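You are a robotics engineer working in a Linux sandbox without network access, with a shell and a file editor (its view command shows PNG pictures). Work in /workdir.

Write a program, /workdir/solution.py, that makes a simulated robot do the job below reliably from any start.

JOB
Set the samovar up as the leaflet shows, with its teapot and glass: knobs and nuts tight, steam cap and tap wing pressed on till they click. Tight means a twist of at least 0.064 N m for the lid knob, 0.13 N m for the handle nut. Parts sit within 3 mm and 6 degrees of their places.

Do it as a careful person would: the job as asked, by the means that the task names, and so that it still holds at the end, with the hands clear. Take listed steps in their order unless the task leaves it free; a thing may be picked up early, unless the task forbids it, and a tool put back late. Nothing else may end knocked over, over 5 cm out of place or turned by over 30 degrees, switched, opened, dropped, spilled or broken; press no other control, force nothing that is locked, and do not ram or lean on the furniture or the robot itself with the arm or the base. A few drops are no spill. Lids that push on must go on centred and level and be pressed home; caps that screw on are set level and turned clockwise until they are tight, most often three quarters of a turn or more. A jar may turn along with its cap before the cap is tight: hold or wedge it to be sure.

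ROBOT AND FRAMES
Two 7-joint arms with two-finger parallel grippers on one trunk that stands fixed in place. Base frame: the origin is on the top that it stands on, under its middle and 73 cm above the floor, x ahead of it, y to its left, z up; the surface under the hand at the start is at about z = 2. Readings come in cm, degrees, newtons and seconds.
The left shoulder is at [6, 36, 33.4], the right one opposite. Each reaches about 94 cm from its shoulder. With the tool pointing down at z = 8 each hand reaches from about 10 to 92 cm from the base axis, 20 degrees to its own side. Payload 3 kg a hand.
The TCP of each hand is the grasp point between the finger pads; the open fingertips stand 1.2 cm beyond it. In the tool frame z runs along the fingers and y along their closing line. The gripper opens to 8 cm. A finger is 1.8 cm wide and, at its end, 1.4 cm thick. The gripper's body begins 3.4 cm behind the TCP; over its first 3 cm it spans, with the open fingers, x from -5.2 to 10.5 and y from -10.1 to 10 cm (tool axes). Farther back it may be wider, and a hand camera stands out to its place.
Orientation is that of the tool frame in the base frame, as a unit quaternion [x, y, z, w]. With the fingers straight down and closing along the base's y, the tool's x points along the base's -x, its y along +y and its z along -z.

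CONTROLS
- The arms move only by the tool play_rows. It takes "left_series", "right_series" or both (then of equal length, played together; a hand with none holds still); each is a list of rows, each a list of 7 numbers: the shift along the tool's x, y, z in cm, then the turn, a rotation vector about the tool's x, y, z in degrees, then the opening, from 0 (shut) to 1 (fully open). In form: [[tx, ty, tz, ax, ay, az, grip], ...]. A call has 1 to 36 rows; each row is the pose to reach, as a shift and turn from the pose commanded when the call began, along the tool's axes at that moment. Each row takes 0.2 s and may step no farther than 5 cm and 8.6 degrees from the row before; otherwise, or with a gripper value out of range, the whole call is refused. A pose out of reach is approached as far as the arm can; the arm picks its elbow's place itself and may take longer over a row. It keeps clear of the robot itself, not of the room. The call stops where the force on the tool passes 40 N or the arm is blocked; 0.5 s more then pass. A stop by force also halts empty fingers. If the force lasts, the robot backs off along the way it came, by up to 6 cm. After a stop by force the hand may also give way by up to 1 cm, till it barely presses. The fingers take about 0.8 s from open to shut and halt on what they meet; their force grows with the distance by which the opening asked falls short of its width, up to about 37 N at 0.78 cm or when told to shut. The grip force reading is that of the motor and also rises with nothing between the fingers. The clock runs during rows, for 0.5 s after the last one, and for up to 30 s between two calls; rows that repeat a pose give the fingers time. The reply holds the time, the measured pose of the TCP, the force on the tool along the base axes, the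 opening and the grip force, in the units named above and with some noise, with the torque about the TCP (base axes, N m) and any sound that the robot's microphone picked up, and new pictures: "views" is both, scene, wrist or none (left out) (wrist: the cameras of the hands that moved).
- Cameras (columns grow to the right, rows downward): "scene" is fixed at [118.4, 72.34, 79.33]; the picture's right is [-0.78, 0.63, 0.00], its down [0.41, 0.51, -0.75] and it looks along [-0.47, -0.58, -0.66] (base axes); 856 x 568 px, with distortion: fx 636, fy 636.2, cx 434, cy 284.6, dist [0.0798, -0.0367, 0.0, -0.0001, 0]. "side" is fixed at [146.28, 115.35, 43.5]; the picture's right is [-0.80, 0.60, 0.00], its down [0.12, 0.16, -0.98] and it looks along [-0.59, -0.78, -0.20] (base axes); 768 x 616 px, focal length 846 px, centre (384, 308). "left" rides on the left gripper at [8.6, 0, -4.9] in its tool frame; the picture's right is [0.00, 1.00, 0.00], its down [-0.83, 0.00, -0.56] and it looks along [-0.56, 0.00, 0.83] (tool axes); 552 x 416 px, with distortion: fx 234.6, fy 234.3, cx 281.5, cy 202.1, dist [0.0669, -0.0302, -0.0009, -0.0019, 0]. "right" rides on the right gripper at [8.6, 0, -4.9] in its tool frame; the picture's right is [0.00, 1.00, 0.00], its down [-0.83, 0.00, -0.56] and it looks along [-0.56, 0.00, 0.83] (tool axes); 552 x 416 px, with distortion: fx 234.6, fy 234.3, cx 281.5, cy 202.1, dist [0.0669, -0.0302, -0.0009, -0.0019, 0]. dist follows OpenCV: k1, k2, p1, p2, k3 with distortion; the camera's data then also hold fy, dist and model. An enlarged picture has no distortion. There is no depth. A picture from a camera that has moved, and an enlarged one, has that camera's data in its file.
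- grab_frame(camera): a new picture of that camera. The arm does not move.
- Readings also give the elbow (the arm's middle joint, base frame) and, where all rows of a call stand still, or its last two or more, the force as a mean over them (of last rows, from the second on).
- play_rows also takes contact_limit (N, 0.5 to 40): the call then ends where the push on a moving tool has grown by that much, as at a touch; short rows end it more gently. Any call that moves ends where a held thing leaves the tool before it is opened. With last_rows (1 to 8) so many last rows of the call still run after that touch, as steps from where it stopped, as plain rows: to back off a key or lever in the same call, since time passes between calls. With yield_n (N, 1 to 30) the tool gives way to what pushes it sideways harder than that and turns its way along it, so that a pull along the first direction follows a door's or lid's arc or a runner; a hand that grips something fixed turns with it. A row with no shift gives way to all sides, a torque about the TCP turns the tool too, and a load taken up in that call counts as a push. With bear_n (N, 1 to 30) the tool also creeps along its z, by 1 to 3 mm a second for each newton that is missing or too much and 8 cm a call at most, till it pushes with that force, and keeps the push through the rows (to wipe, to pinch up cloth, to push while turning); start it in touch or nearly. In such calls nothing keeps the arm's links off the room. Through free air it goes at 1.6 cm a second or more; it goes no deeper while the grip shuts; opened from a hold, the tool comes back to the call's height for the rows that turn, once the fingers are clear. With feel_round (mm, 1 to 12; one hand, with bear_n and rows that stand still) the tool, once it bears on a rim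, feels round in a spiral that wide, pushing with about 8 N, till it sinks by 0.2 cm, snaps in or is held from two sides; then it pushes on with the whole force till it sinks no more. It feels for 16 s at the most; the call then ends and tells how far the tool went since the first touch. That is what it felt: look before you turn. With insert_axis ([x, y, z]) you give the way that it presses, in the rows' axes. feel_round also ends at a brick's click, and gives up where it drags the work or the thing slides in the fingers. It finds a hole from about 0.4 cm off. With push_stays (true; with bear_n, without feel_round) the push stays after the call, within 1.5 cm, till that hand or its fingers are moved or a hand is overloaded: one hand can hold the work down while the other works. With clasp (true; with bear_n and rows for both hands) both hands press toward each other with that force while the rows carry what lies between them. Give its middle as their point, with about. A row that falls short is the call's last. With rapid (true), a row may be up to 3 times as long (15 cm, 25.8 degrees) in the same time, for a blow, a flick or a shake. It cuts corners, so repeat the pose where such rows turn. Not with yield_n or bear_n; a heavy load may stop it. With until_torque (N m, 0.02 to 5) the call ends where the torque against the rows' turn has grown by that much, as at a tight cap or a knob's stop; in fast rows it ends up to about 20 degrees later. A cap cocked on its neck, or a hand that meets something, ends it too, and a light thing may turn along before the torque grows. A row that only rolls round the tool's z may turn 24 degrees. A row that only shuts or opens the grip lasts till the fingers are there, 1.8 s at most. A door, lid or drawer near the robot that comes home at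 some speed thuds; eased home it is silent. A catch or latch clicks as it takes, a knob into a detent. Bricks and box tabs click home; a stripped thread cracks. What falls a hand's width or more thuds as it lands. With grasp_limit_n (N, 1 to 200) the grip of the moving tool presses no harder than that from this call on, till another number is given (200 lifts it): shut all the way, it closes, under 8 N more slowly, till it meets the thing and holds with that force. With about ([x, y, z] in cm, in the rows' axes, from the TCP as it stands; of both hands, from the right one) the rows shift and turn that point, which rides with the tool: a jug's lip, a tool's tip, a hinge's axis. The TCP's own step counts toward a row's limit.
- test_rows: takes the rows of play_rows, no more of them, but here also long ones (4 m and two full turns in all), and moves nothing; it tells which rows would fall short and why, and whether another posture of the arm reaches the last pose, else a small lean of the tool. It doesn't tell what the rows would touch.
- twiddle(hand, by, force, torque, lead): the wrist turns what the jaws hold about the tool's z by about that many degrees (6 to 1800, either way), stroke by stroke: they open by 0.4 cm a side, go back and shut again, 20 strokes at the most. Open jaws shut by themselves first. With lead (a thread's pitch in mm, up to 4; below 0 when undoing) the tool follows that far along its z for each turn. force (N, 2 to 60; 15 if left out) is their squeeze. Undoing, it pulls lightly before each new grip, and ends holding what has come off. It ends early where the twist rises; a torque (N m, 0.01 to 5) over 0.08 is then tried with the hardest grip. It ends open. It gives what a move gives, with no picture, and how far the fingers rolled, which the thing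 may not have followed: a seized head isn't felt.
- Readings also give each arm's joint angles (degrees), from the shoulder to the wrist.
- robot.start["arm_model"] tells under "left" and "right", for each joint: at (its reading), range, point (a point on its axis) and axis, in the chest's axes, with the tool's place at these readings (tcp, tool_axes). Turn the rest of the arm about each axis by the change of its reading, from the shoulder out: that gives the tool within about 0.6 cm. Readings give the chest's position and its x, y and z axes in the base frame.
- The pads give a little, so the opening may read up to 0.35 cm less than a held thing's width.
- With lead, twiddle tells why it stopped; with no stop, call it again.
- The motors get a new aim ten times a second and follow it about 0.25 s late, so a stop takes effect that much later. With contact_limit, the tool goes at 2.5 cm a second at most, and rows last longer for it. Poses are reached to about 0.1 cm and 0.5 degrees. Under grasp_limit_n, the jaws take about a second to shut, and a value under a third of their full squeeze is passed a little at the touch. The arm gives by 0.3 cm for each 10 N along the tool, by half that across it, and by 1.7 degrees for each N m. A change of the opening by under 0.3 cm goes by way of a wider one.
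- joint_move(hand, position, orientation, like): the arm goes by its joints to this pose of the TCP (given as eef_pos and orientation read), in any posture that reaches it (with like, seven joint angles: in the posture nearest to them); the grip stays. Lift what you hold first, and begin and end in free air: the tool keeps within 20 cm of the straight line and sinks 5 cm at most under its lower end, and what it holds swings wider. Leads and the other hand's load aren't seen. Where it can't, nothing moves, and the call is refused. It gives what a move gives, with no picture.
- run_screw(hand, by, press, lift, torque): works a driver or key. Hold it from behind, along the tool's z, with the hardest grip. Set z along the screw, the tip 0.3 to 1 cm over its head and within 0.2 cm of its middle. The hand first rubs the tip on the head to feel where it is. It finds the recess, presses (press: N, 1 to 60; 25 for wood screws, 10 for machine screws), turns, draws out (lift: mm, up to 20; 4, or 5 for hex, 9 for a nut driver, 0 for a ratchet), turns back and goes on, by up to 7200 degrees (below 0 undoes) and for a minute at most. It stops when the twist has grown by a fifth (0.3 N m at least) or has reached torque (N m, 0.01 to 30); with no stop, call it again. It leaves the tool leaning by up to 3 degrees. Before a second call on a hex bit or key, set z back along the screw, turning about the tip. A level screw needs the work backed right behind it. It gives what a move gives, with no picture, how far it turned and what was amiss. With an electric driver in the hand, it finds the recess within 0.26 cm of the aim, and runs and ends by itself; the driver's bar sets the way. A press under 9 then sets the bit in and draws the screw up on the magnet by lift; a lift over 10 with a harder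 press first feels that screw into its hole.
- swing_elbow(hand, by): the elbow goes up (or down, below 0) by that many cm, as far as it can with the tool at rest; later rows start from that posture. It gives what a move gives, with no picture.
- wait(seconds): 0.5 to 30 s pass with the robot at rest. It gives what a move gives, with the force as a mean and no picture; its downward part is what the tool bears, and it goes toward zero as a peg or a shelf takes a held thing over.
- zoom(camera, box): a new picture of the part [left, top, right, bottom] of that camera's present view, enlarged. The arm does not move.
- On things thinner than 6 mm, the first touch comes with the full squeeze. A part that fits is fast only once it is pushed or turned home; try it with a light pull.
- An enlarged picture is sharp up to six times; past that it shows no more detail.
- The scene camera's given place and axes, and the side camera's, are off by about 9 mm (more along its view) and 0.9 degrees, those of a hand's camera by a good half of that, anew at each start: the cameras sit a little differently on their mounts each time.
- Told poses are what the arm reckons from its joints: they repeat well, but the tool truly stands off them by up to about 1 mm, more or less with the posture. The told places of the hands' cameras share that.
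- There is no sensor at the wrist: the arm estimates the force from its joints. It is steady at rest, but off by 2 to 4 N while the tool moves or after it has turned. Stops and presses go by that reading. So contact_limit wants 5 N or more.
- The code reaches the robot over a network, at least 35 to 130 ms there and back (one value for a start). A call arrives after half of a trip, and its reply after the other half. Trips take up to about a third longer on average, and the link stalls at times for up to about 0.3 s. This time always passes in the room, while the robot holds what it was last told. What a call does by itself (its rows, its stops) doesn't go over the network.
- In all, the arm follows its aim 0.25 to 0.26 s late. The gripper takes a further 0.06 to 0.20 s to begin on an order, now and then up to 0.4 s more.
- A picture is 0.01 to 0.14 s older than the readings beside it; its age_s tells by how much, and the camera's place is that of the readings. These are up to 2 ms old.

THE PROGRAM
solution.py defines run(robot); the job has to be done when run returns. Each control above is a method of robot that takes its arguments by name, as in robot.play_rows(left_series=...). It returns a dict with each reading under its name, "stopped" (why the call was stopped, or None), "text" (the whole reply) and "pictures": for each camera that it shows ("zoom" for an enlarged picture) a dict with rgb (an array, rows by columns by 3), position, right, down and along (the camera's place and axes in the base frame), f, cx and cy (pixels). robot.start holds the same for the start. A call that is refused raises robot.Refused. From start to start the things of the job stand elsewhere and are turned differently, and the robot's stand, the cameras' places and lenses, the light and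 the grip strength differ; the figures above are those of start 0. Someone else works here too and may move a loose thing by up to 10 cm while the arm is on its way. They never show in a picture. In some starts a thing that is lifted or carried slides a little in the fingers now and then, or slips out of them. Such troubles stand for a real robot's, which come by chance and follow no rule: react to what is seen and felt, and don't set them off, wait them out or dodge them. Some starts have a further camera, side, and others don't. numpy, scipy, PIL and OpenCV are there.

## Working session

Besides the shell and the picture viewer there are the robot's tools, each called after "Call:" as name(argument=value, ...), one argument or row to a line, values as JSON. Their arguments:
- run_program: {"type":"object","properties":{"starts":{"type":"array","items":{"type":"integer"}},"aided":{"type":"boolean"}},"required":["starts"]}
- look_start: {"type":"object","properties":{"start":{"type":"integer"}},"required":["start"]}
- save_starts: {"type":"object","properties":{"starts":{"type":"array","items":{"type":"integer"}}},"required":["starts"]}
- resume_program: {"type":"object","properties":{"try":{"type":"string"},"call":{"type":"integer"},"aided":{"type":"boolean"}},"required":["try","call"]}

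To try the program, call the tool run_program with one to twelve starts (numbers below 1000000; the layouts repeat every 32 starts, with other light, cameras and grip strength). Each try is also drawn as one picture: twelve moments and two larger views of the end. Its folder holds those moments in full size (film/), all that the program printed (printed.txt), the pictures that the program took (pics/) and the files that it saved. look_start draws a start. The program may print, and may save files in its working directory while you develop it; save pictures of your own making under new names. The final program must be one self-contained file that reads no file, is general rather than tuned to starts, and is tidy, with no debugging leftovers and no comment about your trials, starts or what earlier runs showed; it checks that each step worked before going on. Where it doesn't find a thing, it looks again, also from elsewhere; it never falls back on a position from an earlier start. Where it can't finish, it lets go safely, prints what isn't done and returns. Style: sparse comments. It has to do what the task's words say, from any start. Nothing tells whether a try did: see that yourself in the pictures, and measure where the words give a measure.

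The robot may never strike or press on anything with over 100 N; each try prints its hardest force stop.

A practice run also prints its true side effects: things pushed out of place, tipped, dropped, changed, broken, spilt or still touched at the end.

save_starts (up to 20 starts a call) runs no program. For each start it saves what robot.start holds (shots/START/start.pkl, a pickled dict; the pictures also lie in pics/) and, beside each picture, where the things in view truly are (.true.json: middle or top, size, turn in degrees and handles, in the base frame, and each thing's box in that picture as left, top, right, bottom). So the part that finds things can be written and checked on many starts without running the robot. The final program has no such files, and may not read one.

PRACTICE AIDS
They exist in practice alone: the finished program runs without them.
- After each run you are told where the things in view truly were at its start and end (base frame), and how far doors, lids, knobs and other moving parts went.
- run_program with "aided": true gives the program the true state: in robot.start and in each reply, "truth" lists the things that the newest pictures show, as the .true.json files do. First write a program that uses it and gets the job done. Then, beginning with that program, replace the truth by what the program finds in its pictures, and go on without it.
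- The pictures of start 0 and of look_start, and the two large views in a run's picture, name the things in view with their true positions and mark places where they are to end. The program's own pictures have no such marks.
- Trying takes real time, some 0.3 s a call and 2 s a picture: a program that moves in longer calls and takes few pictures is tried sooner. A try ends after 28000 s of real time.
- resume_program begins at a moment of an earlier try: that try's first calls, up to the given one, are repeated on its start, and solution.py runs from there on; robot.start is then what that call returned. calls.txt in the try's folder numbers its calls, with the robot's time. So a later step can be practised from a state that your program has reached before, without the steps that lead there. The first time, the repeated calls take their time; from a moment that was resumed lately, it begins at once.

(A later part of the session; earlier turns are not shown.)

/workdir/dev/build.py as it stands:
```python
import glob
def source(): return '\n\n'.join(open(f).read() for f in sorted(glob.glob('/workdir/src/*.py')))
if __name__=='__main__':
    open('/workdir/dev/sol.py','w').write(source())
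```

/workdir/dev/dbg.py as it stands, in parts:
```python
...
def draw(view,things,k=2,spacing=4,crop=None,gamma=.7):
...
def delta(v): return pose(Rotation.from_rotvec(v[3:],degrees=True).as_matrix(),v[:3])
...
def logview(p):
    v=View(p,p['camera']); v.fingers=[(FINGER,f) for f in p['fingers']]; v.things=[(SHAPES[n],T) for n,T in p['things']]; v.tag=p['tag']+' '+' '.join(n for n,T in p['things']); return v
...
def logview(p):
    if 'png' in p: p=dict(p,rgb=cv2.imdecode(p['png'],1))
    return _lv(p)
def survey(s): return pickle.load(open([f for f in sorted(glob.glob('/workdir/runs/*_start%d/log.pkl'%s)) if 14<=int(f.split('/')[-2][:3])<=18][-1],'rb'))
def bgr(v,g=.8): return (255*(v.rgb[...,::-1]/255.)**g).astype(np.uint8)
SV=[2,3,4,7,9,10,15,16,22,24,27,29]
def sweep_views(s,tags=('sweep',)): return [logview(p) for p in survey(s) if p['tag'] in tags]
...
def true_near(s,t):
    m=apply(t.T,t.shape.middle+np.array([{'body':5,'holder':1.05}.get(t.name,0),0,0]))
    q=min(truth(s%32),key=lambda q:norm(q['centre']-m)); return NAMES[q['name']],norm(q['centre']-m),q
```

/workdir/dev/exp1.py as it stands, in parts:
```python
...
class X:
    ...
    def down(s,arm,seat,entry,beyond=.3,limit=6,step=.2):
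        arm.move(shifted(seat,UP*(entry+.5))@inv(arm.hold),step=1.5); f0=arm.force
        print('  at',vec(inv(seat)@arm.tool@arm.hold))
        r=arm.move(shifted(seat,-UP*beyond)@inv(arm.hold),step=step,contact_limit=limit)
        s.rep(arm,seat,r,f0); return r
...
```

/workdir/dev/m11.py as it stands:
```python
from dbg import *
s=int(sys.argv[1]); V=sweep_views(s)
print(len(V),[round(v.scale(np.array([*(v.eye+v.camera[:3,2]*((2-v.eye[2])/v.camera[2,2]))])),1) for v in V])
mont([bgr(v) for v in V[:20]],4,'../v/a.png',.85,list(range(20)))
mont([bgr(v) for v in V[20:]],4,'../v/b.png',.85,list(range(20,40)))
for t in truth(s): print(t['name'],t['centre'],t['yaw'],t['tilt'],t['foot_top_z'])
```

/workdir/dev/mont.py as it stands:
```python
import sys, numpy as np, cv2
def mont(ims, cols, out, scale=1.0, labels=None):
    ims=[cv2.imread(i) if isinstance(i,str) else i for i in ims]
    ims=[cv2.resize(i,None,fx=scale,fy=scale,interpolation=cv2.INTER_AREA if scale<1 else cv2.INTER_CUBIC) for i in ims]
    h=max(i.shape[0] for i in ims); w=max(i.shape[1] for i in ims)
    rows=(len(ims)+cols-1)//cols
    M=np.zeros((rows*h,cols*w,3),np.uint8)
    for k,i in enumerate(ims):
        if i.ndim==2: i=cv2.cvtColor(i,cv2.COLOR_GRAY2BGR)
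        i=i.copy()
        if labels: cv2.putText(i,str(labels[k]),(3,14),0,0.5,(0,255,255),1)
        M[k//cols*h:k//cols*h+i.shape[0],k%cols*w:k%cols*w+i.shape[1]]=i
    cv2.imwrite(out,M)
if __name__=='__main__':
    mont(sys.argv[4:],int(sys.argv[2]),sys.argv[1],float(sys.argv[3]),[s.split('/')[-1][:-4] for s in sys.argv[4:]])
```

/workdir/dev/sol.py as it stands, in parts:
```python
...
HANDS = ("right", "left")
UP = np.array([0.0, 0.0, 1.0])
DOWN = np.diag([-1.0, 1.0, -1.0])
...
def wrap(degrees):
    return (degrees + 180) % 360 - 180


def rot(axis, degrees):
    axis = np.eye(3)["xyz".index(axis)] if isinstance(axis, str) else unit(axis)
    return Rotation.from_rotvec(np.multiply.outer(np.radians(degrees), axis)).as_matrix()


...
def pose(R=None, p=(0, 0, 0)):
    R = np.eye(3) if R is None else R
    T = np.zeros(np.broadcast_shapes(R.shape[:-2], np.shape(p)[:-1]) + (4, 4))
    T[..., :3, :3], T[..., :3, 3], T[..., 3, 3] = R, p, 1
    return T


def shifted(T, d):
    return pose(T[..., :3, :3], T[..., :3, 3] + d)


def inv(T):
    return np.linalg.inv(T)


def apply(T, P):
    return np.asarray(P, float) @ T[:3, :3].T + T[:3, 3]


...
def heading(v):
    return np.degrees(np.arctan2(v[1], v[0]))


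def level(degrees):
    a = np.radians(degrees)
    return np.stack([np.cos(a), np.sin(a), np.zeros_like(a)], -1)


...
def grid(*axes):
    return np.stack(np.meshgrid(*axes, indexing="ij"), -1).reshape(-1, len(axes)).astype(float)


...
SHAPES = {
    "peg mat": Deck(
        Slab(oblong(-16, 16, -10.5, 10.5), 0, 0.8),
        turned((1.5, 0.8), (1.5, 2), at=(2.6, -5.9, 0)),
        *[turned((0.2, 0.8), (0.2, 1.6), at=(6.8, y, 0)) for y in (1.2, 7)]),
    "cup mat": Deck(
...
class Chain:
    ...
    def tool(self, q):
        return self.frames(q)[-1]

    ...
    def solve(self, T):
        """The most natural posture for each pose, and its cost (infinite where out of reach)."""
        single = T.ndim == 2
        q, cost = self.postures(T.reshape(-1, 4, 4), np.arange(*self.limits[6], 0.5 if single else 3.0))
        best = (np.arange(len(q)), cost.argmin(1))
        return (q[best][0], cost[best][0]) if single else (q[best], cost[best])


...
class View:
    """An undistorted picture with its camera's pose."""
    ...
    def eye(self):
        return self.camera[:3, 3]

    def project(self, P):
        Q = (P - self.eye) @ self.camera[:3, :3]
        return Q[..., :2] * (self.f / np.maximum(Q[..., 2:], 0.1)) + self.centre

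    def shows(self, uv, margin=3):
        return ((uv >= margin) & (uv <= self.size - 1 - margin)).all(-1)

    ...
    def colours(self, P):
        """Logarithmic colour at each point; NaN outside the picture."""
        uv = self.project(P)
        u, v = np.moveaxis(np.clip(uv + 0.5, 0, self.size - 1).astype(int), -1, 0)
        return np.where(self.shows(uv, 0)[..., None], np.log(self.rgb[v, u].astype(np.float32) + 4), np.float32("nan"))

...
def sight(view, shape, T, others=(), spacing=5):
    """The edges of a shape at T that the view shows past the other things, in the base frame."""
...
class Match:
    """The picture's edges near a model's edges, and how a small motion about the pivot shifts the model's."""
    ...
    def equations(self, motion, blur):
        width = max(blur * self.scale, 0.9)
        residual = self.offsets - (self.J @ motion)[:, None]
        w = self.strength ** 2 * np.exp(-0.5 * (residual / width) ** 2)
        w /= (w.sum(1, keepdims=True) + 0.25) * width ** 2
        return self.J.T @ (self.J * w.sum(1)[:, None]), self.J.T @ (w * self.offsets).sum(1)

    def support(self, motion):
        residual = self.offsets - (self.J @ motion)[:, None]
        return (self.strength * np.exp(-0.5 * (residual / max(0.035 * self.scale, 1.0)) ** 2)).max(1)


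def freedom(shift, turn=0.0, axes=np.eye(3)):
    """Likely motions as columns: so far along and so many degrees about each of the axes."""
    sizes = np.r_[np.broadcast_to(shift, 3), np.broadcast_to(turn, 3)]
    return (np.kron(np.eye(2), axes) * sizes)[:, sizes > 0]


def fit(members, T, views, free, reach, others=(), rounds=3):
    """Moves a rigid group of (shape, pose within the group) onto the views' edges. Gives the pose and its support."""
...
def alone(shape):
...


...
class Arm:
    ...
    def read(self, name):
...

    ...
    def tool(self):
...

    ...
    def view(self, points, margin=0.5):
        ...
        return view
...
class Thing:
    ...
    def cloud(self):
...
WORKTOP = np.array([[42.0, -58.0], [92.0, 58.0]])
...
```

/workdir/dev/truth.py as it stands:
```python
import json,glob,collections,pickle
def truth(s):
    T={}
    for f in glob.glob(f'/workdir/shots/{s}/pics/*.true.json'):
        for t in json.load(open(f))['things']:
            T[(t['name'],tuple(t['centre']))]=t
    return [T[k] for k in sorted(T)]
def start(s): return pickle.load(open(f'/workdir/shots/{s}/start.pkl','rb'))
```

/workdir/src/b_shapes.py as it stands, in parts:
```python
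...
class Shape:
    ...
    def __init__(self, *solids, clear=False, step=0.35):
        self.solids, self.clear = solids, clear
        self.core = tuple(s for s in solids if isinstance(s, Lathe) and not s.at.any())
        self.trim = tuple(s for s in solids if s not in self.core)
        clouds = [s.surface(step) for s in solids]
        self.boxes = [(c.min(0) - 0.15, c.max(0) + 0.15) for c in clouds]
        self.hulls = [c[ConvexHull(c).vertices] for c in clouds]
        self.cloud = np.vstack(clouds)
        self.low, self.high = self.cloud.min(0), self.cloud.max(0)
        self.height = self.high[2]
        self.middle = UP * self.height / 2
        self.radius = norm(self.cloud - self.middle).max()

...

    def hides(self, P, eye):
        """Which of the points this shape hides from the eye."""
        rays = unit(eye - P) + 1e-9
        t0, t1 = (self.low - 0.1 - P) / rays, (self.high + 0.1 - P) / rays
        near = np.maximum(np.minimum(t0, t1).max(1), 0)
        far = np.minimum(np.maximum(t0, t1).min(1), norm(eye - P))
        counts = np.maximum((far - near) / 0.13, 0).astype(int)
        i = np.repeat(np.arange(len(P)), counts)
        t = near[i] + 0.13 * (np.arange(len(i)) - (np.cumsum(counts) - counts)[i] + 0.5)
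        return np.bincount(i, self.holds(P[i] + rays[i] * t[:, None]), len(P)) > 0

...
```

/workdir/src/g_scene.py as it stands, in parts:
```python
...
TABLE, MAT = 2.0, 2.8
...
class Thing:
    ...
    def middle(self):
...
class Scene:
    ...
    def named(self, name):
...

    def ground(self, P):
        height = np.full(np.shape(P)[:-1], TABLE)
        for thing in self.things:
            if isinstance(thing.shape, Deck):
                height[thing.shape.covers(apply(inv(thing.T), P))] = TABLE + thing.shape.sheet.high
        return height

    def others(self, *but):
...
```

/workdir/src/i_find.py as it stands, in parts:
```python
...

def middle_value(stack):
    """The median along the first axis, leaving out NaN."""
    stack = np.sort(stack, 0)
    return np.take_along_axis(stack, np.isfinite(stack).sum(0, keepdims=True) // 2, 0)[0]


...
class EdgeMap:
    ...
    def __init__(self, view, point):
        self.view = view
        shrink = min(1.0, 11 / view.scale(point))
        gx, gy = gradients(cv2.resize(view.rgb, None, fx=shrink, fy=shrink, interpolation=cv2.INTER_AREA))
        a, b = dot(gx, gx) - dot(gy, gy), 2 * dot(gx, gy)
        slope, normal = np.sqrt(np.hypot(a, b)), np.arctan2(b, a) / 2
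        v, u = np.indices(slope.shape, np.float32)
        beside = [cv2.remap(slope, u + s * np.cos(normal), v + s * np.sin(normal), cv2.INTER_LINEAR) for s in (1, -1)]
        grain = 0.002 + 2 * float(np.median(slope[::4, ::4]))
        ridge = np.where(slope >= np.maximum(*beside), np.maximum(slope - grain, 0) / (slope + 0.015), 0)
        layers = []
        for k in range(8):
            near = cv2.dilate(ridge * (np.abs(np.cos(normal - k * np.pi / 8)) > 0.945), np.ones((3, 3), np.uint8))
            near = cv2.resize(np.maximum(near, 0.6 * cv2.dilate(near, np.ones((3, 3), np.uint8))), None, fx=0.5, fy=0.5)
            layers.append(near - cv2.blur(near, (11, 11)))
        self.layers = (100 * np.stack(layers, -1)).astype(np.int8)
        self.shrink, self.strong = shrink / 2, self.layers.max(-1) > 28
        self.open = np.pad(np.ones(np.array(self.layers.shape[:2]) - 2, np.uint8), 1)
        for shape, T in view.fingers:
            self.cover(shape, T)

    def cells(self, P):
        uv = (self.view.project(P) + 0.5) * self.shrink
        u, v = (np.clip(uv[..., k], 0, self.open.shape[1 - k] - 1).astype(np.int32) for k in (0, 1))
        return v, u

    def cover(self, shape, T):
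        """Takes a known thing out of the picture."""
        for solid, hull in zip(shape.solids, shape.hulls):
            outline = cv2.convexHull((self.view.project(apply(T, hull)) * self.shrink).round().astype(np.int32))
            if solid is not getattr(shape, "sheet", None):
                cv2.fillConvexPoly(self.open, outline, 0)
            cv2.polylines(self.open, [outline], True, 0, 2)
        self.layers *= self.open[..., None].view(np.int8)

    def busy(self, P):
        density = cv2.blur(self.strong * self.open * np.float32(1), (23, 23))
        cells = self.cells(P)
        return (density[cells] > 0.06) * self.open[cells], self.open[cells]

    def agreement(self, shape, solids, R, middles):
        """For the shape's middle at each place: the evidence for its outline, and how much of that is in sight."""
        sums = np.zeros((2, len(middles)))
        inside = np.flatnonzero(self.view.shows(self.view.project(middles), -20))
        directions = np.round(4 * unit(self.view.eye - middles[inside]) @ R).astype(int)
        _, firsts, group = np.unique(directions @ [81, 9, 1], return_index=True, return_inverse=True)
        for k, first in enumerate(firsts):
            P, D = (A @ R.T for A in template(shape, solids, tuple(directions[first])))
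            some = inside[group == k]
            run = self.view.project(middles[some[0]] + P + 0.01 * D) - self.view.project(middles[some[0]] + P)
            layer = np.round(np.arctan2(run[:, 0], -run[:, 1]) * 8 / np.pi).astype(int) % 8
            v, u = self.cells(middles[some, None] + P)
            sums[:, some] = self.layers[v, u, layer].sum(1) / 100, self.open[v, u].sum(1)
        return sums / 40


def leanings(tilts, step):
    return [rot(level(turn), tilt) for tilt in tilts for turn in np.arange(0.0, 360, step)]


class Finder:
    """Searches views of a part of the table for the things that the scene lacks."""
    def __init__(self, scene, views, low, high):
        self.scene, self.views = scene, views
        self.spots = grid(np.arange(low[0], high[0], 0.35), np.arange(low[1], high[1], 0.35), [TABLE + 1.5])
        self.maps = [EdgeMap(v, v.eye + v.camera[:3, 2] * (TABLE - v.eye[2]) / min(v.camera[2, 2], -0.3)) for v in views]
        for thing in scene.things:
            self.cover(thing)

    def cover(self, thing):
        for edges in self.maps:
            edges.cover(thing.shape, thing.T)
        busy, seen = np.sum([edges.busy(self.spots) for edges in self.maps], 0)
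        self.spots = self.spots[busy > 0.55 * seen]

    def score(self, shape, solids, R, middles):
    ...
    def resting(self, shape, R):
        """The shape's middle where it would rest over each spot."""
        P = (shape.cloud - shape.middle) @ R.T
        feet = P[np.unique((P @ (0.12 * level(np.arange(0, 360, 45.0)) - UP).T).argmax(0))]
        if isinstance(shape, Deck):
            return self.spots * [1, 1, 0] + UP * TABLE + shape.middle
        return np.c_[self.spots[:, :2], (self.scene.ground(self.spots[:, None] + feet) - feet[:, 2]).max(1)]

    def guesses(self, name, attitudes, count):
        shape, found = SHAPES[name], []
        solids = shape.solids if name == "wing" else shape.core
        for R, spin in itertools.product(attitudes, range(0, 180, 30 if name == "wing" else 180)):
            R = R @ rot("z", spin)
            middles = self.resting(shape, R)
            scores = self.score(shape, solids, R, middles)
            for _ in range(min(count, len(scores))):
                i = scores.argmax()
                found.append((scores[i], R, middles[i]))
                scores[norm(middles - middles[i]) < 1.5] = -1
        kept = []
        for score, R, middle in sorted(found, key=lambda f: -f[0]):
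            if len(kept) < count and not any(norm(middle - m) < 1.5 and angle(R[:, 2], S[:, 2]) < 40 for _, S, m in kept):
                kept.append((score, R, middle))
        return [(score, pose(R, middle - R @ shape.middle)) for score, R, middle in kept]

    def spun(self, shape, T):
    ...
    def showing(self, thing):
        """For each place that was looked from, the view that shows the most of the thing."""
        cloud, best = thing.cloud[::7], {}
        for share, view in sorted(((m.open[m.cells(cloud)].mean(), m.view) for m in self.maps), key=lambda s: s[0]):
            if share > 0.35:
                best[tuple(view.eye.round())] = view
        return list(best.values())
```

```bash
cd /workdir && python - <<'E'
p='src/i_find.py'; s=open(p).read()
a=s.index('KIT ='); b=s.index('def middle_value')
s=s[:a]+'''BY_SIZE = [["body"], ["teapot", "lid", "tube"], ["crown", "potlid", "strainer", "holder", "glass"],
           ["grip", "wing", "spindle", "knob", "nut", "cap"]]
PAIRS = ("grip", "knob", "nut")
REVERSIBLE = ("tube", "grip")
REDNESS, YELLOWNESS = np.float32([1, -2, 1]), np.float32([0, 1, -1])
TINTS = {**dict.fromkeys(SHAPES, (-0.1, 0.45)), **dict.fromkeys(["teapot", "potlid"], (-1.5, -0.15)),
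         **dict.fromkeys(["body", "lid", "crown", "wing", "spindle", "nut"], (0.65, 2.5))}


'''+s[b:]
s=s.replace('''    def cells(self, P):
        uv = (self.view.project(P) + 0.5) * self.shrink
        u, v = (np.clip(uv[..., k], 0, self.open.shape[1 - k] - 1).astype(np.int32) for k in (0, 1))
        return v, u
''','''    def cells(self, P, offsets=np.zeros((1, 3))):
        """The flat index of the cell that shows each point, moved by each offset."""
        view, (rows, columns) = self.view, self.open.shape
        lens = view.camera[:3, :3] @ np.c_[np.r_[np.eye(2) * view.f, [view.centre + 0.5]] * self.shrink, UP]
        u, v, w = (np.add.outer(a, b) for a, b in zip(np.float32(offsets @ lens).T, np.float32((P - view.eye) @ lens).T))
        return (v / w).clip(0, rows - 1).astype(np.int32) * columns + (u / w).clip(0, columns - 1).astype(np.int32)
''')
s=s.replace('''        cells = self.cells(P)
        return (density[cells] > 0.06) * self.open[cells], self.open[cells]
''','''        cells = self.cells(P)[0]
        return (density.take(cells) > 0.07) * self.open.take(cells), self.open.take(cells)
''')
s=s.replace('''            v, u = self.cells(middles[some, None] + P)
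            sums[:, some] = self.layers[v, u, layer].sum(1) / 100, self.open[v, u].sum(1)
''','''            cells = self.cells(middles[some], P)
            sums[:, some] = self.layers.take(cells * 8 + layer[:, None]).sum(0) / 100, self.open.take(cells).sum(0)
''').replace("* 8 / np.pi).astype(int) % 8","* 8 / np.pi).astype(np.int32) % 8").replace("m.open[m.cells(cloud)].mean()","m.open.take(m.cells(cloud)).mean()")
s=s.replace("self.layers.max(-1) > 28","self.layers.max(-1) > 33")
s=s.replace('''        for thing in scene.things:
            self.cover(thing)

    def cover(self, thing):
        for edges in self.maps:
            edges.cover(thing.shape, thing.T)
''','''        self.cover(scene.things)

    def cover(self, things):
        for edges, thing in itertools.product(self.maps, things):
            edges.cover(thing.shape, thing.T)
''')
s=s.replace("return [(score, pose(R, middle - R @ shape.middle)) for score, R, middle in kept]","return [Thing(name, pose(R, middle - R @ shape.middle)) for score, R, middle in kept if score > 0.05]")
s+='''
    def weigh(self, thing):
        """Fits a guess to the views and notes how credible it is."""
        shape = thing.shape
        if shape.trim:
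            thing.T = self.spun(shape, thing.T)
        views = self.showing(thing)
        free = freedom([0.2, 0.2, 0], [0, 0, 1]) if thing.name == "body" else freedom(0.22, [6, 6, 4 * bool(shape.trim)], thing.T[:3, :3])
        thing.T, support = fit(alone(shape), thing.T, views, free, 0.7, self.scene.others())
        thing.credit = 0.0
        if support:
            tint = middle_value(np.concatenate([view.colours(thing.cloud) for view in views]) @ YELLOWNESS)
            score = self.score(shape, shape.solids, thing.T[:3, :3], thing.middle[None])[0]
            thing.credit = support + score - abs(tint - np.clip(tint, *TINTS[thing.name]))
        return thing

    def search(self, names):
        """Adds to the scene those of the named things that it lacks and the views show."""
        guesses = []
        for stage, enough in enumerate((0.56, 0.56, 0.38)):
            for name in names:
                lacking = self.scene.lacks(name)
                if lacking and (stage == 0 or name != "body"):
                    count = 1 if name == "body" else lacking + 2 + stage
                    guesses += map(self.weigh, self.guesses(name, attitudes(name, stage), count))
            found = []
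            for thing in sorted(guesses, key=lambda t: -t.credit):
                if thing.credit > enough and self.scene.lacks(thing.name) and not self.scene.taken(thing):
                    self.scene.things.append(thing)
                    found.append(thing)
            if found:
                self.cover(found)
        self.guessed = guesses


def attitudes(name, stage):
    """The ways that a thing may rest: upright, then leaning, then lying or upside down."""
    step = 360 / np.ceil(7 * SHAPES[name].radius + 8)
    lying = leanings([90], step, 180 if name in REVERSIBLE else 360)
    return [[np.eye(3)], leanings([9], 60) + leanings([18], 36), lying * (name != "lid") + [DOWN] * (name not in REVERSIBLE)][stage]


def find_mats(views):
    P = grid(np.arange(40, 96, 0.25), np.arange(-64, 64, 0.25), [MAT]).reshape(224, 512, 3)
    red = middle_value([view.colours(P) @ REDNESS for view in views]) > 0.3
    _, labels, stats, _ = cv2.connectedComponentsWithStats(cv2.morphologyEx(np.uint8(red), cv2.MORPH_OPEN, np.ones((7, 7))))
    patches = [P[labels == k][:, :2] for k in np.argsort(-stats[1:, cv2.CC_STAT_AREA])[:2] + 1]
    for name, patch in zip(("peg mat", "cup mat"), sorted(patches, key=lambda p: p[:, 1].mean())):
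        centre, (a, b), turn = cv2.minAreaRect(np.float32(patch))
        T = pose(rot("z", wrap(2 * turn + 180 * (a < b)) / 2), (*centre, TABLE))
        yield Thing(name, fit(alone(SHAPES[name]), T, views, freedom([0.5, 0.4, 0], [0, 0, 1.5]), 1.2)[0])
'''
s=s.replace('''def leanings(tilts, step):
    return [rot(level(turn), tilt) for tilt in tilts for turn in np.arange(0.0, 360, step)]''','''def leanings(tilts, step, span=360):
    return [rot(level(turn), tilt) for tilt in tilts for turn in np.arange(0.0, span, step)]''')
open(p,'w').write(s)
p='src/g_scene.py'; s=open(p).read()
s=s.replace('''    def ground(''','''    def lacks(self, name):
        return 1 + (name in PAIRS) - len(self.named(name))

    def taken(self, thing):
        """Whether a known thing fills the room that this one would need."""
        P = thing.middle + 0.5 * (thing.cloud - thing.middle)
        return any(t.shape.wraps(apply(inv(t.T), P)).mean() > 0.2 for t in self.things if t is not thing)

    def ground(''')
open(p,'w').write(s)
p='src/b_shapes.py'; s=open(p).read()
s=s.replace("self.hulls = [c[ConvexHull(c).vertices] for c in clouds]","self.hulls = [ConvexHull(c) for c in clouds]")
s=s.replace('''    def hides(''','''    def wraps(self, P):
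        """Which of the points lie in a solid or its hollow."""
        return np.any([(P @ hull.equations[:, :3].T + hull.equations[:, 3] < 0).all(1) for hull in self.hulls], 0)

    def hides(''')
open(p,'w').write(s)
p='src/i_find.py'; s=open(p).read()
s=s.replace("apply(T, hull))","apply(T, hull.points[hull.vertices]))")
open(p,'w').write(s)
E
cd dev; cat > d3.py <<'E'
from dbg import *
for s in map(int,sys.argv[1:]):
    V=sweep_views(s); S=Scene(); t0=time.time(); S.things+=find_mats(V)
    F=Finder(S,V,*WORKTOP); bad=[]
    for names in BY_SIZE:
        F.search(names); bad+=[(g.credit,g.name) for g in F.guessed if g not in S.things and not S.taken(g)]
    def d(t):
        n,e,q=true_near(s,t); ok=(n==t.name and e<.7 and abs(min(t.tilt,180-t.tilt)-min(q['tilt'],180-q['tilt']))<6) or (t.name in('cap','wing') and e>1.5)
        return '%s %d%s%s'%(t.name,100*t.credit,' t%d'%t.tilt if t.tilt>6 else '','' if ok else ' !!(%s %.1f t%d)'%(n,e,q['tilt']))
    print(s,'%ds'%(time.time()-t0),', '.join(d(t) for t in S.things[2:]),'MISSING',[n for g in BY_SIZE for n in g if S.lacks(n)],'false %.2f %s'%max(bad),flush=True)
    pickle.dump([(t.name,t.T) for t in S.things],open('scene%d.pkl'%s,'wb'))
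E
python d3.py 2 3 4 7 9 10 > o1 & python d3.py 15 16 22 24 27 29 > o2; wait; cat o1 o2
```

```text
2 18s body 62, lid 73, teapot 71, tube 66, potlid 91, glass 88, strainer 82, holder 75, crown 70 t11, nut 87, grip 79, knob 75, grip 75, wing 69, spindle 66, cap 64, nut 62, knob 75 MISSING [] false 0.48 knob
3 14s lid 78, teapot 69, tube 64, strainer 74, potlid 71, holder 69, glass 67, crown 62, nut 72, grip 72, knob 68, nut 60, spindle 59, wing 59, cap 58, grip 72, knob 68 MISSING ['body'] false 0.54 knob
4 13s body 70, lid 83, tube 76, teapot 74, potlid 83, strainer 79, glass 76, crown 68, holder 64, grip 96, cap 88, knob 87, grip 87, knob 85, nut 81, wing 76, spindle 70, nut 81 MISSING [] false 0.51 nut
7 15s lid 89, tube 76, teapot 67, holder 72, potlid 68, strainer 65, glass 64, crown 62 t17, grip 100, grip 91, nut 84, cap 82, wing 74, knob 67, knob 66, spindle 59, nut 84 MISSING ['body'] false 0.54 nut
9 18s body 69, teapot 86, lid 82 t8, tube 40 t88 !!(tube 19.1 t90), potlid 104, glass 95, holder 83, strainer 79, crown 69, grip 86, spindle 82, grip 82, wing 79, knob 72, nut 72, nut 71, knob 60, cap 57 MISSING [] false 0.37 tube
10 26s body 75, lid 94, teapot 79, tube 82 t89, potlid 102, glass 82, crown 77, holder 85 t21, strainer 68 t83, grip 116, nut 114, grip 111, knob 107, knob 99, spindle 86, wing 84, nut 81, cap 78 MISSING [] false 0.48 tube
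15 64s tube 82, lid 77 t7, teapot 60, potlid 75, holder 65, strainer 57 t12, crown 64 t19, glass 55 t85, grip 77, cap 75, grip 75, knob 65, knob 63, spindle 59, nut 56 t8 !!(nut 0.1 t0), nut 71 t88, wing 51 MISSING ['body'] false 0.34 tube
16 10s lid 93, tube 91, teapot 75, potlid 103, glass 82, strainer 75, crown 73, holder 56 t10, grip 105, grip 104, nut 90, knob 86, cap 79, knob 78, wing 77, spindle 73, nut 61 !!(nut 0.1 t87) MISSING ['body'] false 0.44 tube
22 42s lid 77 t7, teapot 74, tube 73, potlid 91, glass 87, crown 67 t13, strainer 65, holder 62, cap 97, knob 92, grip 89, nut 80, nut 80, spindle 78, grip 73, knob 92, wing 54 MISSING ['body'] false 0.35 knob
24 22s body 61, teapot 81, tube 78, lid 73 t8, potlid 102, strainer 74, holder 74 t12, crown 73, glass 71 t88, grip 83, wing 82, nut 72, spindle 64, knob 64, nut 64, cap 56, grip 83, knob 64 MISSING [] false 0.56 knob
27 51s body 57, tube 89, lid 72 t7, teapot 58, strainer 74, potlid 70, glass 58, holder 58, crown 54, nut 102, knob 93, grip 83, knob 60, spindle 60, nut 102, grip 83, cap 52 t6 MISSING ['wing'] false 0.51 nut
29 33s tube 81, lid 72 t6, teapot 71, potlid 99, strainer 73, crown 69, holder 69, glass 76 t88, nut 88, grip 84, grip 82, knob 81, nut 73, cap 71, knob 67, spindle 62, wing 65 MISSING ['body'] false 0.34 glass
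```

```bash
cd /workdir && python - <<'E'
p='src/g_scene.py'; s=open(p).read()
s=s.replace(" for t in self.things if t is not thing)"," for t in self.things)")
open(p,'w').write(s)
p='src/i_find.py'; s=open(p).read()
s=s.replace('''        self.spots = self.spots[busy > 0.55 * seen]
''','''        self.busy = self.spots[busy > 0.55 * seen]
''')
s=s.replace('''        P = (shape.cloud - shape.middle) @ R.T
        feet = P[np.unique((P @ (0.12 * level(np.arange(0, 360, 45.0)) - UP).T).argmax(0))]
        if isinstance(shape, Deck):
            return self.spots * [1, 1, 0] + UP * TABLE + shape.middle
        return np.c_[self.spots[:, :2], (self.scene.ground(self.spots[:, None] + feet) - feet[:, 2]).max(1)]
''','''        if isinstance(shape, Deck):
            return self.spots * [1, 1, 0] + UP * TABLE + shape.middle
        P = (shape.cloud - shape.middle) @ R.T
        feet = P[np.unique((P @ (0.12 * level(np.arange(0, 360, 45.0)) - UP).T).argmax(0))]
        return np.c_[self.busy[:, :2], (self.scene.ground(self.busy[:, None] + feet) - feet[:, 2]).max(1)]
''')
open(p,'w').write(s)
E
cd dev; python d3.py 2 3 4 7 9 10 16 > o1 & python d3.py 15 22 24 27 29 > o2; wait; cat o1 o2; python m11.py 9 | grep tube
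```

```text
2 21s body 62, lid 73, teapot 71, tube 66, potlid 91, glass 88, strainer 82, holder 75, crown 70 t11, nut 87, grip 79, knob 75, grip 75, wing 69, spindle 66, cap 64, nut 62, knob 66 t90 MISSING [] false 0.28 knob
3 28s body 56, lid 78, teapot 69, tube 64, strainer 74, potlid 71, holder 69, glass 67, crown 62, nut 72, grip 72, spindle 69, knob 68, nut 60, wing 60, cap 58, grip 77 t89, knob 54 t7 !!(knob 0.2 t0) MISSING [] false 0.46 tube
4 18s body 70, lid 83, tube 76, teapot 74, potlid 83, strainer 79, glass 76, crown 68, holder 64, grip 96, cap 88, knob 87, grip 87, knob 85, nut 81, wing 76, spindle 70, nut 75 t91 MISSING [] false 0.35 nut
7 16s body 62, lid 92, tube 76, teapot 67, potlid 77, holder 72, strainer 65, glass 64, crown 64 t17, grip 100, grip 95, nut 84, cap 82, wing 74, knob 67, knob 66, spindle 59, nut 71 t87 MISSING [] false 0.33 nut
9 17s body 69, teapot 86, lid 82 t8, tube 40 t88 !!(tube 19.1 t90), potlid 104, glass 95, holder 83, strainer 79, crown 69, grip 86, spindle 82, grip 82, wing 79, knob 72, nut 72, nut 71, knob 60, cap 57 MISSING [] false 0.37 tube
10 26s body 75, lid 94, teapot 79, tube 82 t89, potlid 102, glass 82, crown 77, holder 85 t21, strainer 68 t83, grip 116, nut 114, grip 111, knob 107, knob 99, spindle 86, wing 84, nut 81, cap 78 MISSING [] false 0.48 tube
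16 12s body 67, lid 94, tube 91, teapot 75, potlid 103, glass 82, strainer 75, crown 73, holder 56 t10, grip 105, grip 104, cap 93, nut 90, knob 86, knob 84, wing 77, spindle 74, nut 61 !!(nut 0.1 t87) MISSING [] false 0.44 tube
15 35s body 54, tube 82, lid 77 t7, teapot 60, potlid 75, holder 65, strainer 57 t12, crown 64 t19, glass 64 t90 !!(glass 0.6 t82), grip 77, cap 75, grip 75, knob 75, nut 60, spindle 59, wing 58, knob 66 t6 !!(knob 0.1 t0), nut 71 t88 MISSING [] false 0.34 tube
22 22s body 59, lid 77 t7, teapot 74, tube 73, potlid 92, glass 87, crown 67 t13, strainer 67, holder 62, grip 98, cap 97, knob 92, grip 85, nut 80, nut 80, spindle 78, wing 60, knob 84 t90 MISSING [] false 0.28 strainer
24 29s body 61, teapot 81, tube 78, lid 73 t8, potlid 102, strainer 74, holder 74 t12, crown 73, glass 71 t88, grip 83, wing 82, nut 72, spindle 64, knob 64, nut 64, cap 56, grip 56 t91, knob 55 t10 !!(knob 0.3 t0) MISSING [] false 0.43 grip
27 54s body 58, tube 89, lid 72 t7, teapot 58, strainer 74, potlid 70, glass 58, holder 58, crown 54, nut 102, knob 93, grip 83, knob 60, spindle 60, grip 77 t89, nut 60 t90, cap 52 t6 MISSING ['wing'] false 0.51 nut
29 28s body 60, tube 81, lid 73 t6, teapot 71, potlid 99, strainer 73, crown 69, holder 69, glass 76 t88, nut 88, grip 86, grip 82, knob 81, nut 73, cap 71, knob 67, spindle 64, wing 65 MISSING [] false 0.34 glass
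fire tube [72.5, -44.1, 3.9] 180.0 90 [1.2, 6.6]
```

```bash
cd /workdir && python - <<'E'
p='src/i_find.py'; s=open(p).read()
s=s.replace('''        if isinstance(shape, Deck):
            return self.spots * [1, 1, 0] + UP * TABLE + shape.middle
''','''        spots = self.spots if shape.radius > 7.5 else self.busy
        if isinstance(shape, Deck):
            return spots * [1, 1, 0] + UP * TABLE + shape.middle
''').replace("np.c_[self.busy[:, :2], (self.scene.ground(self.busy[:, None] + feet)","np.c_[spots[:, :2], (self.scene.ground(spots[:, None] + feet)")
open(p,'w').write(s)
E
cd dev; python d3.py 9; cat >> dbg.py <<'E'
def scene_of(s):
    S=Scene(); S.things=[Thing(*t) for t in pickle.load(open('/workdir/dev/scene%d.pkl'%s,'rb'))]; return S
E
cat > d4.py <<'E'
from dbg import *
s=int(sys.argv[1]); S=scene_of(s); V=sweep_views(s)
mont([draw(V[i],S.others(),1,5) for i in map(int,sys.argv[2:])],3,'../v/a.png')
E
python d4.py 27 10 11 14 30 31 34 21 8 38
```

```text
9 27s body 69, teapot 86, lid 82 t8, tube 71 t90, potlid 104, glass 95, holder 83, strainer 79, crown 69, grip 86, spindle 82, grip 82, wing 79, knob 72, nut 72, nut 71, knob 60, cap 57 MISSING [] false 0.40 tube
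```

View /workdir/v/a.png

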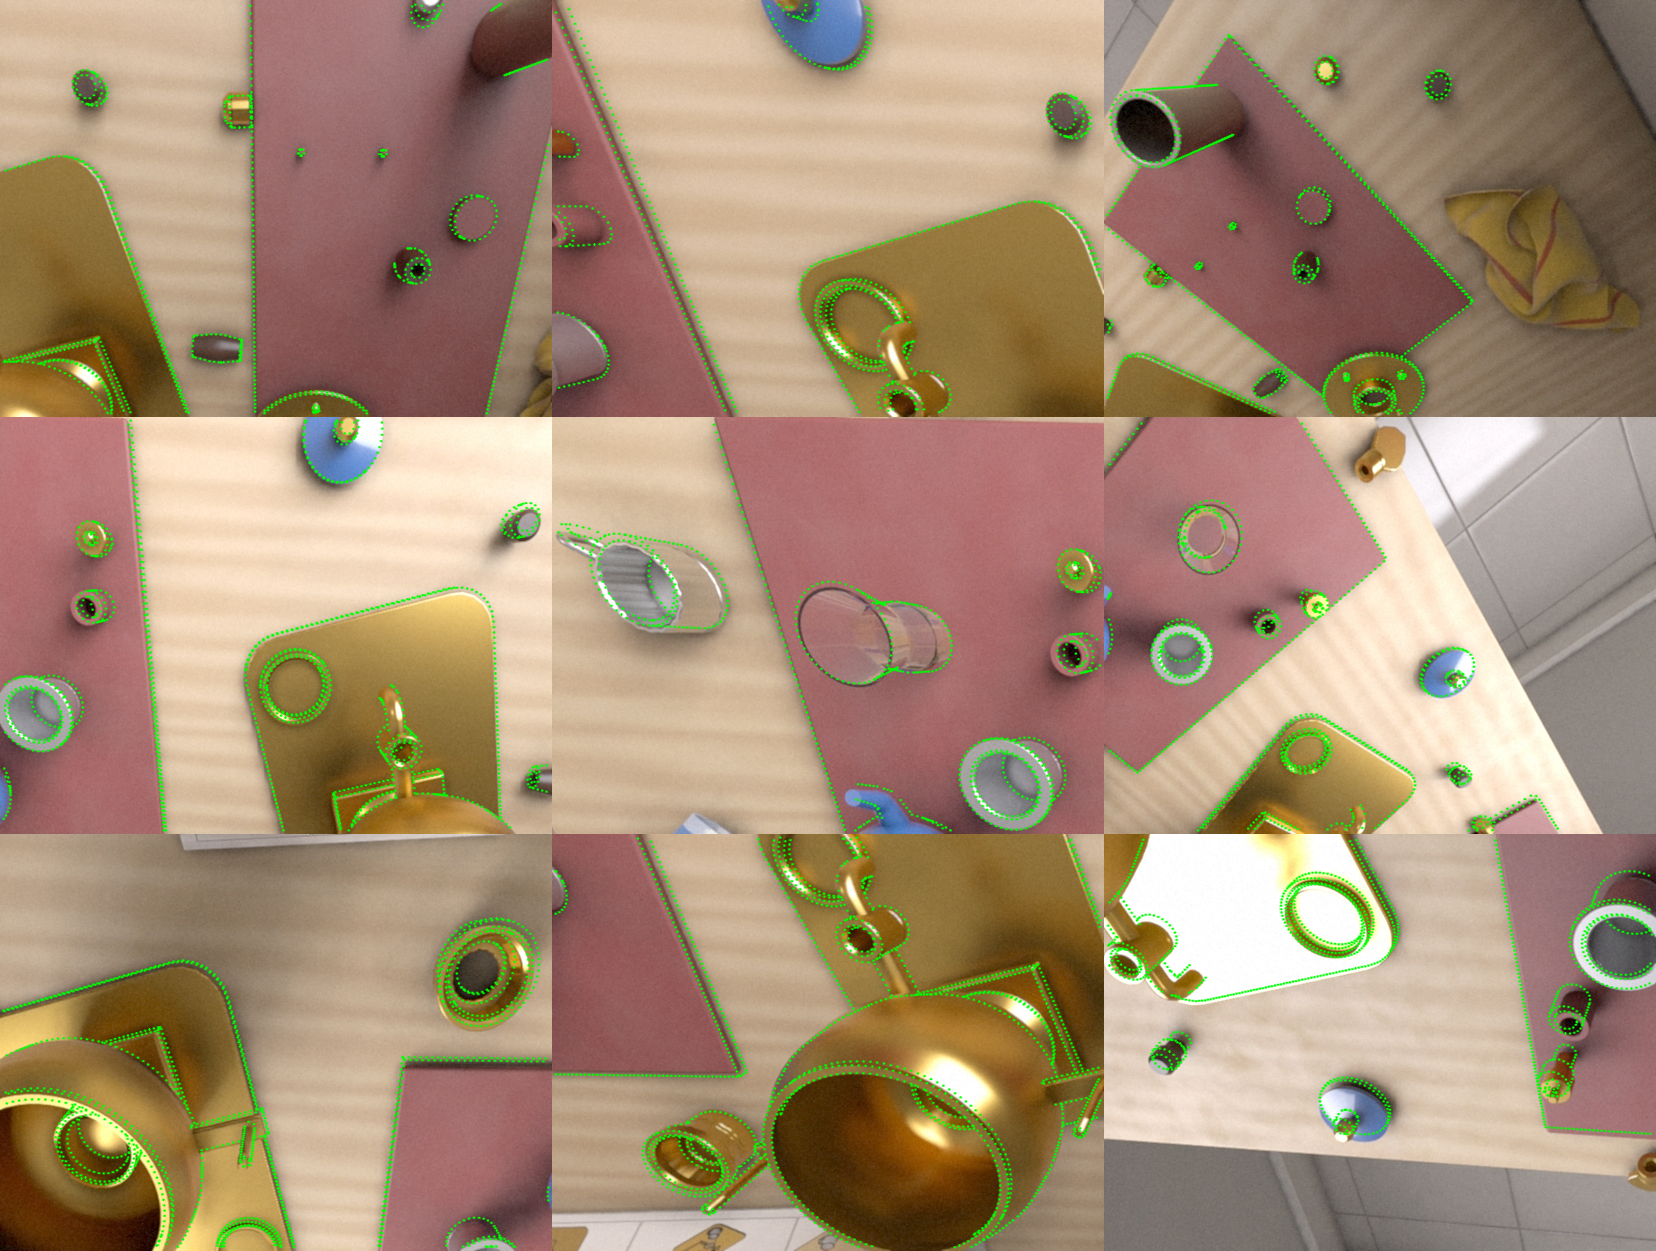

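```bash
cd /workdir/dev; cat > d5.py <<'E'
from dbg import *
for s in map(int,sys.argv[1:]):
    S=scene_of(s); L=[p for p in survey(s) if p['tag']=='sweep']; V=[logview(p) for p in L]
    for v,p in zip(V,L): v.tool,v.hand=p['tool'],p['hand']
    things=[t for t in S.things if t.tilt<5]; tot={h:np.zeros(3) for h in HANDS}
    for t in things: t.T=pose(rot('z',heading(t.T[:3,0])),(*t.middle[:2],S.ground(t.cloud).max() if not isinstance(t.shape,Deck) else 2))
    for it in range(3):
        Ms=[]
        for i,t in enumerate(things):
            for v in V:
                if not v.shows(v.project(t.cloud[::9])).any(): continue
                P,D=sight(v,t.shape,t.T,S.others(t),7)
                if len(P)>10:
                    m=Match(v,P,D,v.tool[:3,3],.5 if it==0 else .25); B=np.zeros((6,7+3*len(things))); k=3*HANDS.index(v.hand)
                    B[3:,k:k+3]=v.tool[:3,:3]*.4; B[2,6]=.1; B[0,7+3*i]=B[1,8+3*i]=.3; B[5,9+3*i]=.5; B[:3,9+3*i]=np.radians(.5)*np.cross(UP,v.tool[:3,3]-t.middle); Ms.append((m,B,v))
        x=np.zeros(B.shape[1]); s0=np.concatenate([m.support(B@x) for m,B,v in Ms]).mean()
        for w in np.geomspace(.25 if it==0 else .1,.06,8):
            A=np.eye(len(x))*20; b=0
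            for m,B,v in Ms: a_,b_=m.equations(B@x,w); A=A+B.T@a_@B; b=b+B.T@b_
            x=np.linalg.solve(A,b)
        for i,t in enumerate(things): t.T=shifted(t.T@pose(rot('z',.5*x[9+3*i])),[*(.3*x[7+3*i:9+3*i]),.1*x[6]])
        for v in V: k=3*HANDS.index(v.hand); v.camera=v.tool@delta(np.r_[0,0,0,-.4*x[k:k+3]])@inv(v.tool)@v.camera
        for k,h in enumerate(HANDS): tot[h]+=.4*x[3*k:3*k+3]
        print(s,it,'%.3f->%.3f'%(s0,np.concatenate([m.support(B@x) for m,B,v in Ms]).mean()),tot['right'],tot['left'],round(things[0].T[2,3],3))
    st={}
    for m,B,v in Ms: st.setdefault((v.hand,*v.eye.round()),[]).append((m,B,v))
    o=[]
    for k,l in st.items():
        F=freedom(0,[1,1,0],l[0][2].tool[:3,:3]); y=np.zeros(2)
        for w in(.15,.1,.1,.06,.06):
            A=0;b=0
            for m,B,v in l: a_,b_=m.equations(B@x+F@y,w); A=A+F.T@a_@F; b=b+F.T@(b_-a_@B@x)
            y=np.linalg.solve(A,b)
        o.append(y.round(2))
    print('   ',*o)
E
python d5.py 27 24 > o1 & python d5.py 3 15 > o2; wait; cat o1 o2
```

```text
27 0 0.361->0.418 [ 0.045  0.127 -0.102] [ 0.049 -0.338  0.077] 2.002
27 1 0.429->0.440 [ 0.052  0.142 -0.112] [ 0.051 -0.362  0.107] 2.011
27 2 0.441->0.443 [ 0.061  0.153 -0.114] [ 0.054 -0.356  0.098] 2.026
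    [-0.06 -0.01] [ 0.06 -0.  ] [-0.   -0.01] [0.03 0.03] [0.09 0.01] [ 0.   -0.02] [-0.09  0.  ] [-0.06  0.  ]
24 0 0.407->0.505 [ 0.094 -0.27   0.16 ] [-0.032 -0.194 -0.02 ] 2.008
24 1 0.514->0.517 [ 0.098 -0.279  0.163] [-0.025 -0.197 -0.026] 2.017
24 2 0.518->0.518 [ 0.1   -0.281  0.162] [-0.025 -0.198 -0.025] 2.018
    [-0.03  0.  ] [-0.02 -0.05] [0.09 0.06] [0.03 0.02] [0.   0.02] [ 0.   -0.01] [0.   0.01] [-0.02 -0.02]
3 0 0.346->0.432 [ 0.067 -0.213 -0.06 ] [-0.066 -0.217 -0.096] 2.0
3 1 0.439->0.442 [ 0.073 -0.217 -0.058] [-0.066 -0.223 -0.098] 2.01
3 2 0.442->0.443 [ 0.07  -0.217 -0.052] [-0.067 -0.226 -0.097] 2.011
    [-0.03  0.01] [0.02 0.02] [-0.07 -0.02] [ 0.08 -0.03] [-0.01 -0.  ] [ 0.02 -0.02] [-0.06  0.06] [0.02 0.01]
15 0 0.372->0.461 [-0.005 -0.125 -0.239] [ 0.018 -0.374  0.012] 1.967
15 1 0.472->0.480 [ 0.002 -0.132 -0.271] [ 0.024 -0.406  0.009] 1.97
15 2 0.479->0.480 [ 0.    -0.134 -0.274] [ 0.025 -0.408  0.01 ] 1.97
    [-0.04 -0.01] [-0.04 -0.08] [0.05 0.07] [0.06 0.04] [0.01 0.02] [ 0.02 -0.01] [-0.05  0.01] [-0.02 -0.01]
```

```bash
cd /workdir/dev; cat > d6.py <<'E'
from dbg import *
ys=np.arange(-72,-35,.25); P=grid(np.arange(66,86,.5),ys,[2]).reshape(-1,len(ys),3)
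for s in SV:
    V=sweep_views(s)[:20]; Y=middle_value(middle_value([v.colours(P)@YELLOWNESS for v in V])); S=scene_of(s)
    d=np.nan_to_num(Y[2:]-Y[:-2]); k=d[ys[1:-1]<S.things[0].T[1,3]-13].argmax()+1
    print(s,ys[k],Y[k-6:k+7:3].round(2),'mat',S.things[0].T[:2,3].round(1),'seen from',ys[np.isfinite(Y)][0])
st=start(24); v=View(st['pictures']['scene']); print(st['pictures'].keys())
ims=[]
for v in [View(st['pictures']['scene']),View(start(0)['pictures']['side'])]+sweep_views(24,('full',))[:2]:
    im=bgr(v).copy()
    for x,y,z in grid([77,90,100],[-56.5,-50],[22,25]):
        u=v.project(np.array([x,y,z])).astype(int); cv2.circle(im,tuple(map(int,u)),2,(0,255,0) if y<-55 else (0,0,255),-1)
    ims.append(im[:416,:700])
mont(ims,2,'../v/a.png')
for s in (9,10,11): print([(t['centre'],t['yaw'],t['tilt']) for t in truth(s) if t['name']=='fire tube'])
E
python d6.py
```

```text
2 -65.0 [0.15 0.14 0.19 0.38 0.37] mat [ 70.6 -34.2] seen from -72.0
3 -54.75 [0.16 0.16 0.31 0.38 0.38] mat [ 68.6 -24. ] seen from -72.0
4 -59.75 [0.09 0.1  0.2  0.29 0.3 ] mat [ 69.4 -28.8] seen from -72.0
7 -59.5 [0.07 0.08 0.21 0.3  0.31] mat [ 69.5 -28.6] seen from -72.0
9 -54.75 [0.11 0.11 0.18 0.33 0.34] mat [ 69.4 -23.6] seen from -72.0
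10 -54.5 [0.12 0.12 0.28 0.32 0.31] mat [ 68.2 -23.8] seen from -72.0
15 -64.5 [0.11 0.1  0.22 0.33 0.34] mat [ 69.4 -33.6] seen from -72.0
16 -54.5 [0.01 0.02 0.19 0.23 0.23] mat [ 69.7 -24.2] seen from -72.0
22 -54.5 [0.11 0.1  0.25 0.31 0.31] mat [ 69.4 -23.6] seen from -72.0
24 -54.75 [0.06 0.05 0.23 0.29 0.29] mat [ 69.5 -23.5] seen from -72.0
27 -54.5 [0.12 0.11 0.22 0.31 0.31] mat [ 69.5 -23.6] seen from -72.0
29 -54.75 [0.1  0.11 0.19 0.36 0.36] mat [ 69.5 -23.7] seen from -72.0
dict_keys(['scene', 'right', 'left', 'side'])
[([72.5, -44.1, 3.9], 180.0, 90)]
[([66.5, -43.4, 3.9], 178.0, 90)]
[([73.9, -54.6, 3.8], -180.0, 90)]
```

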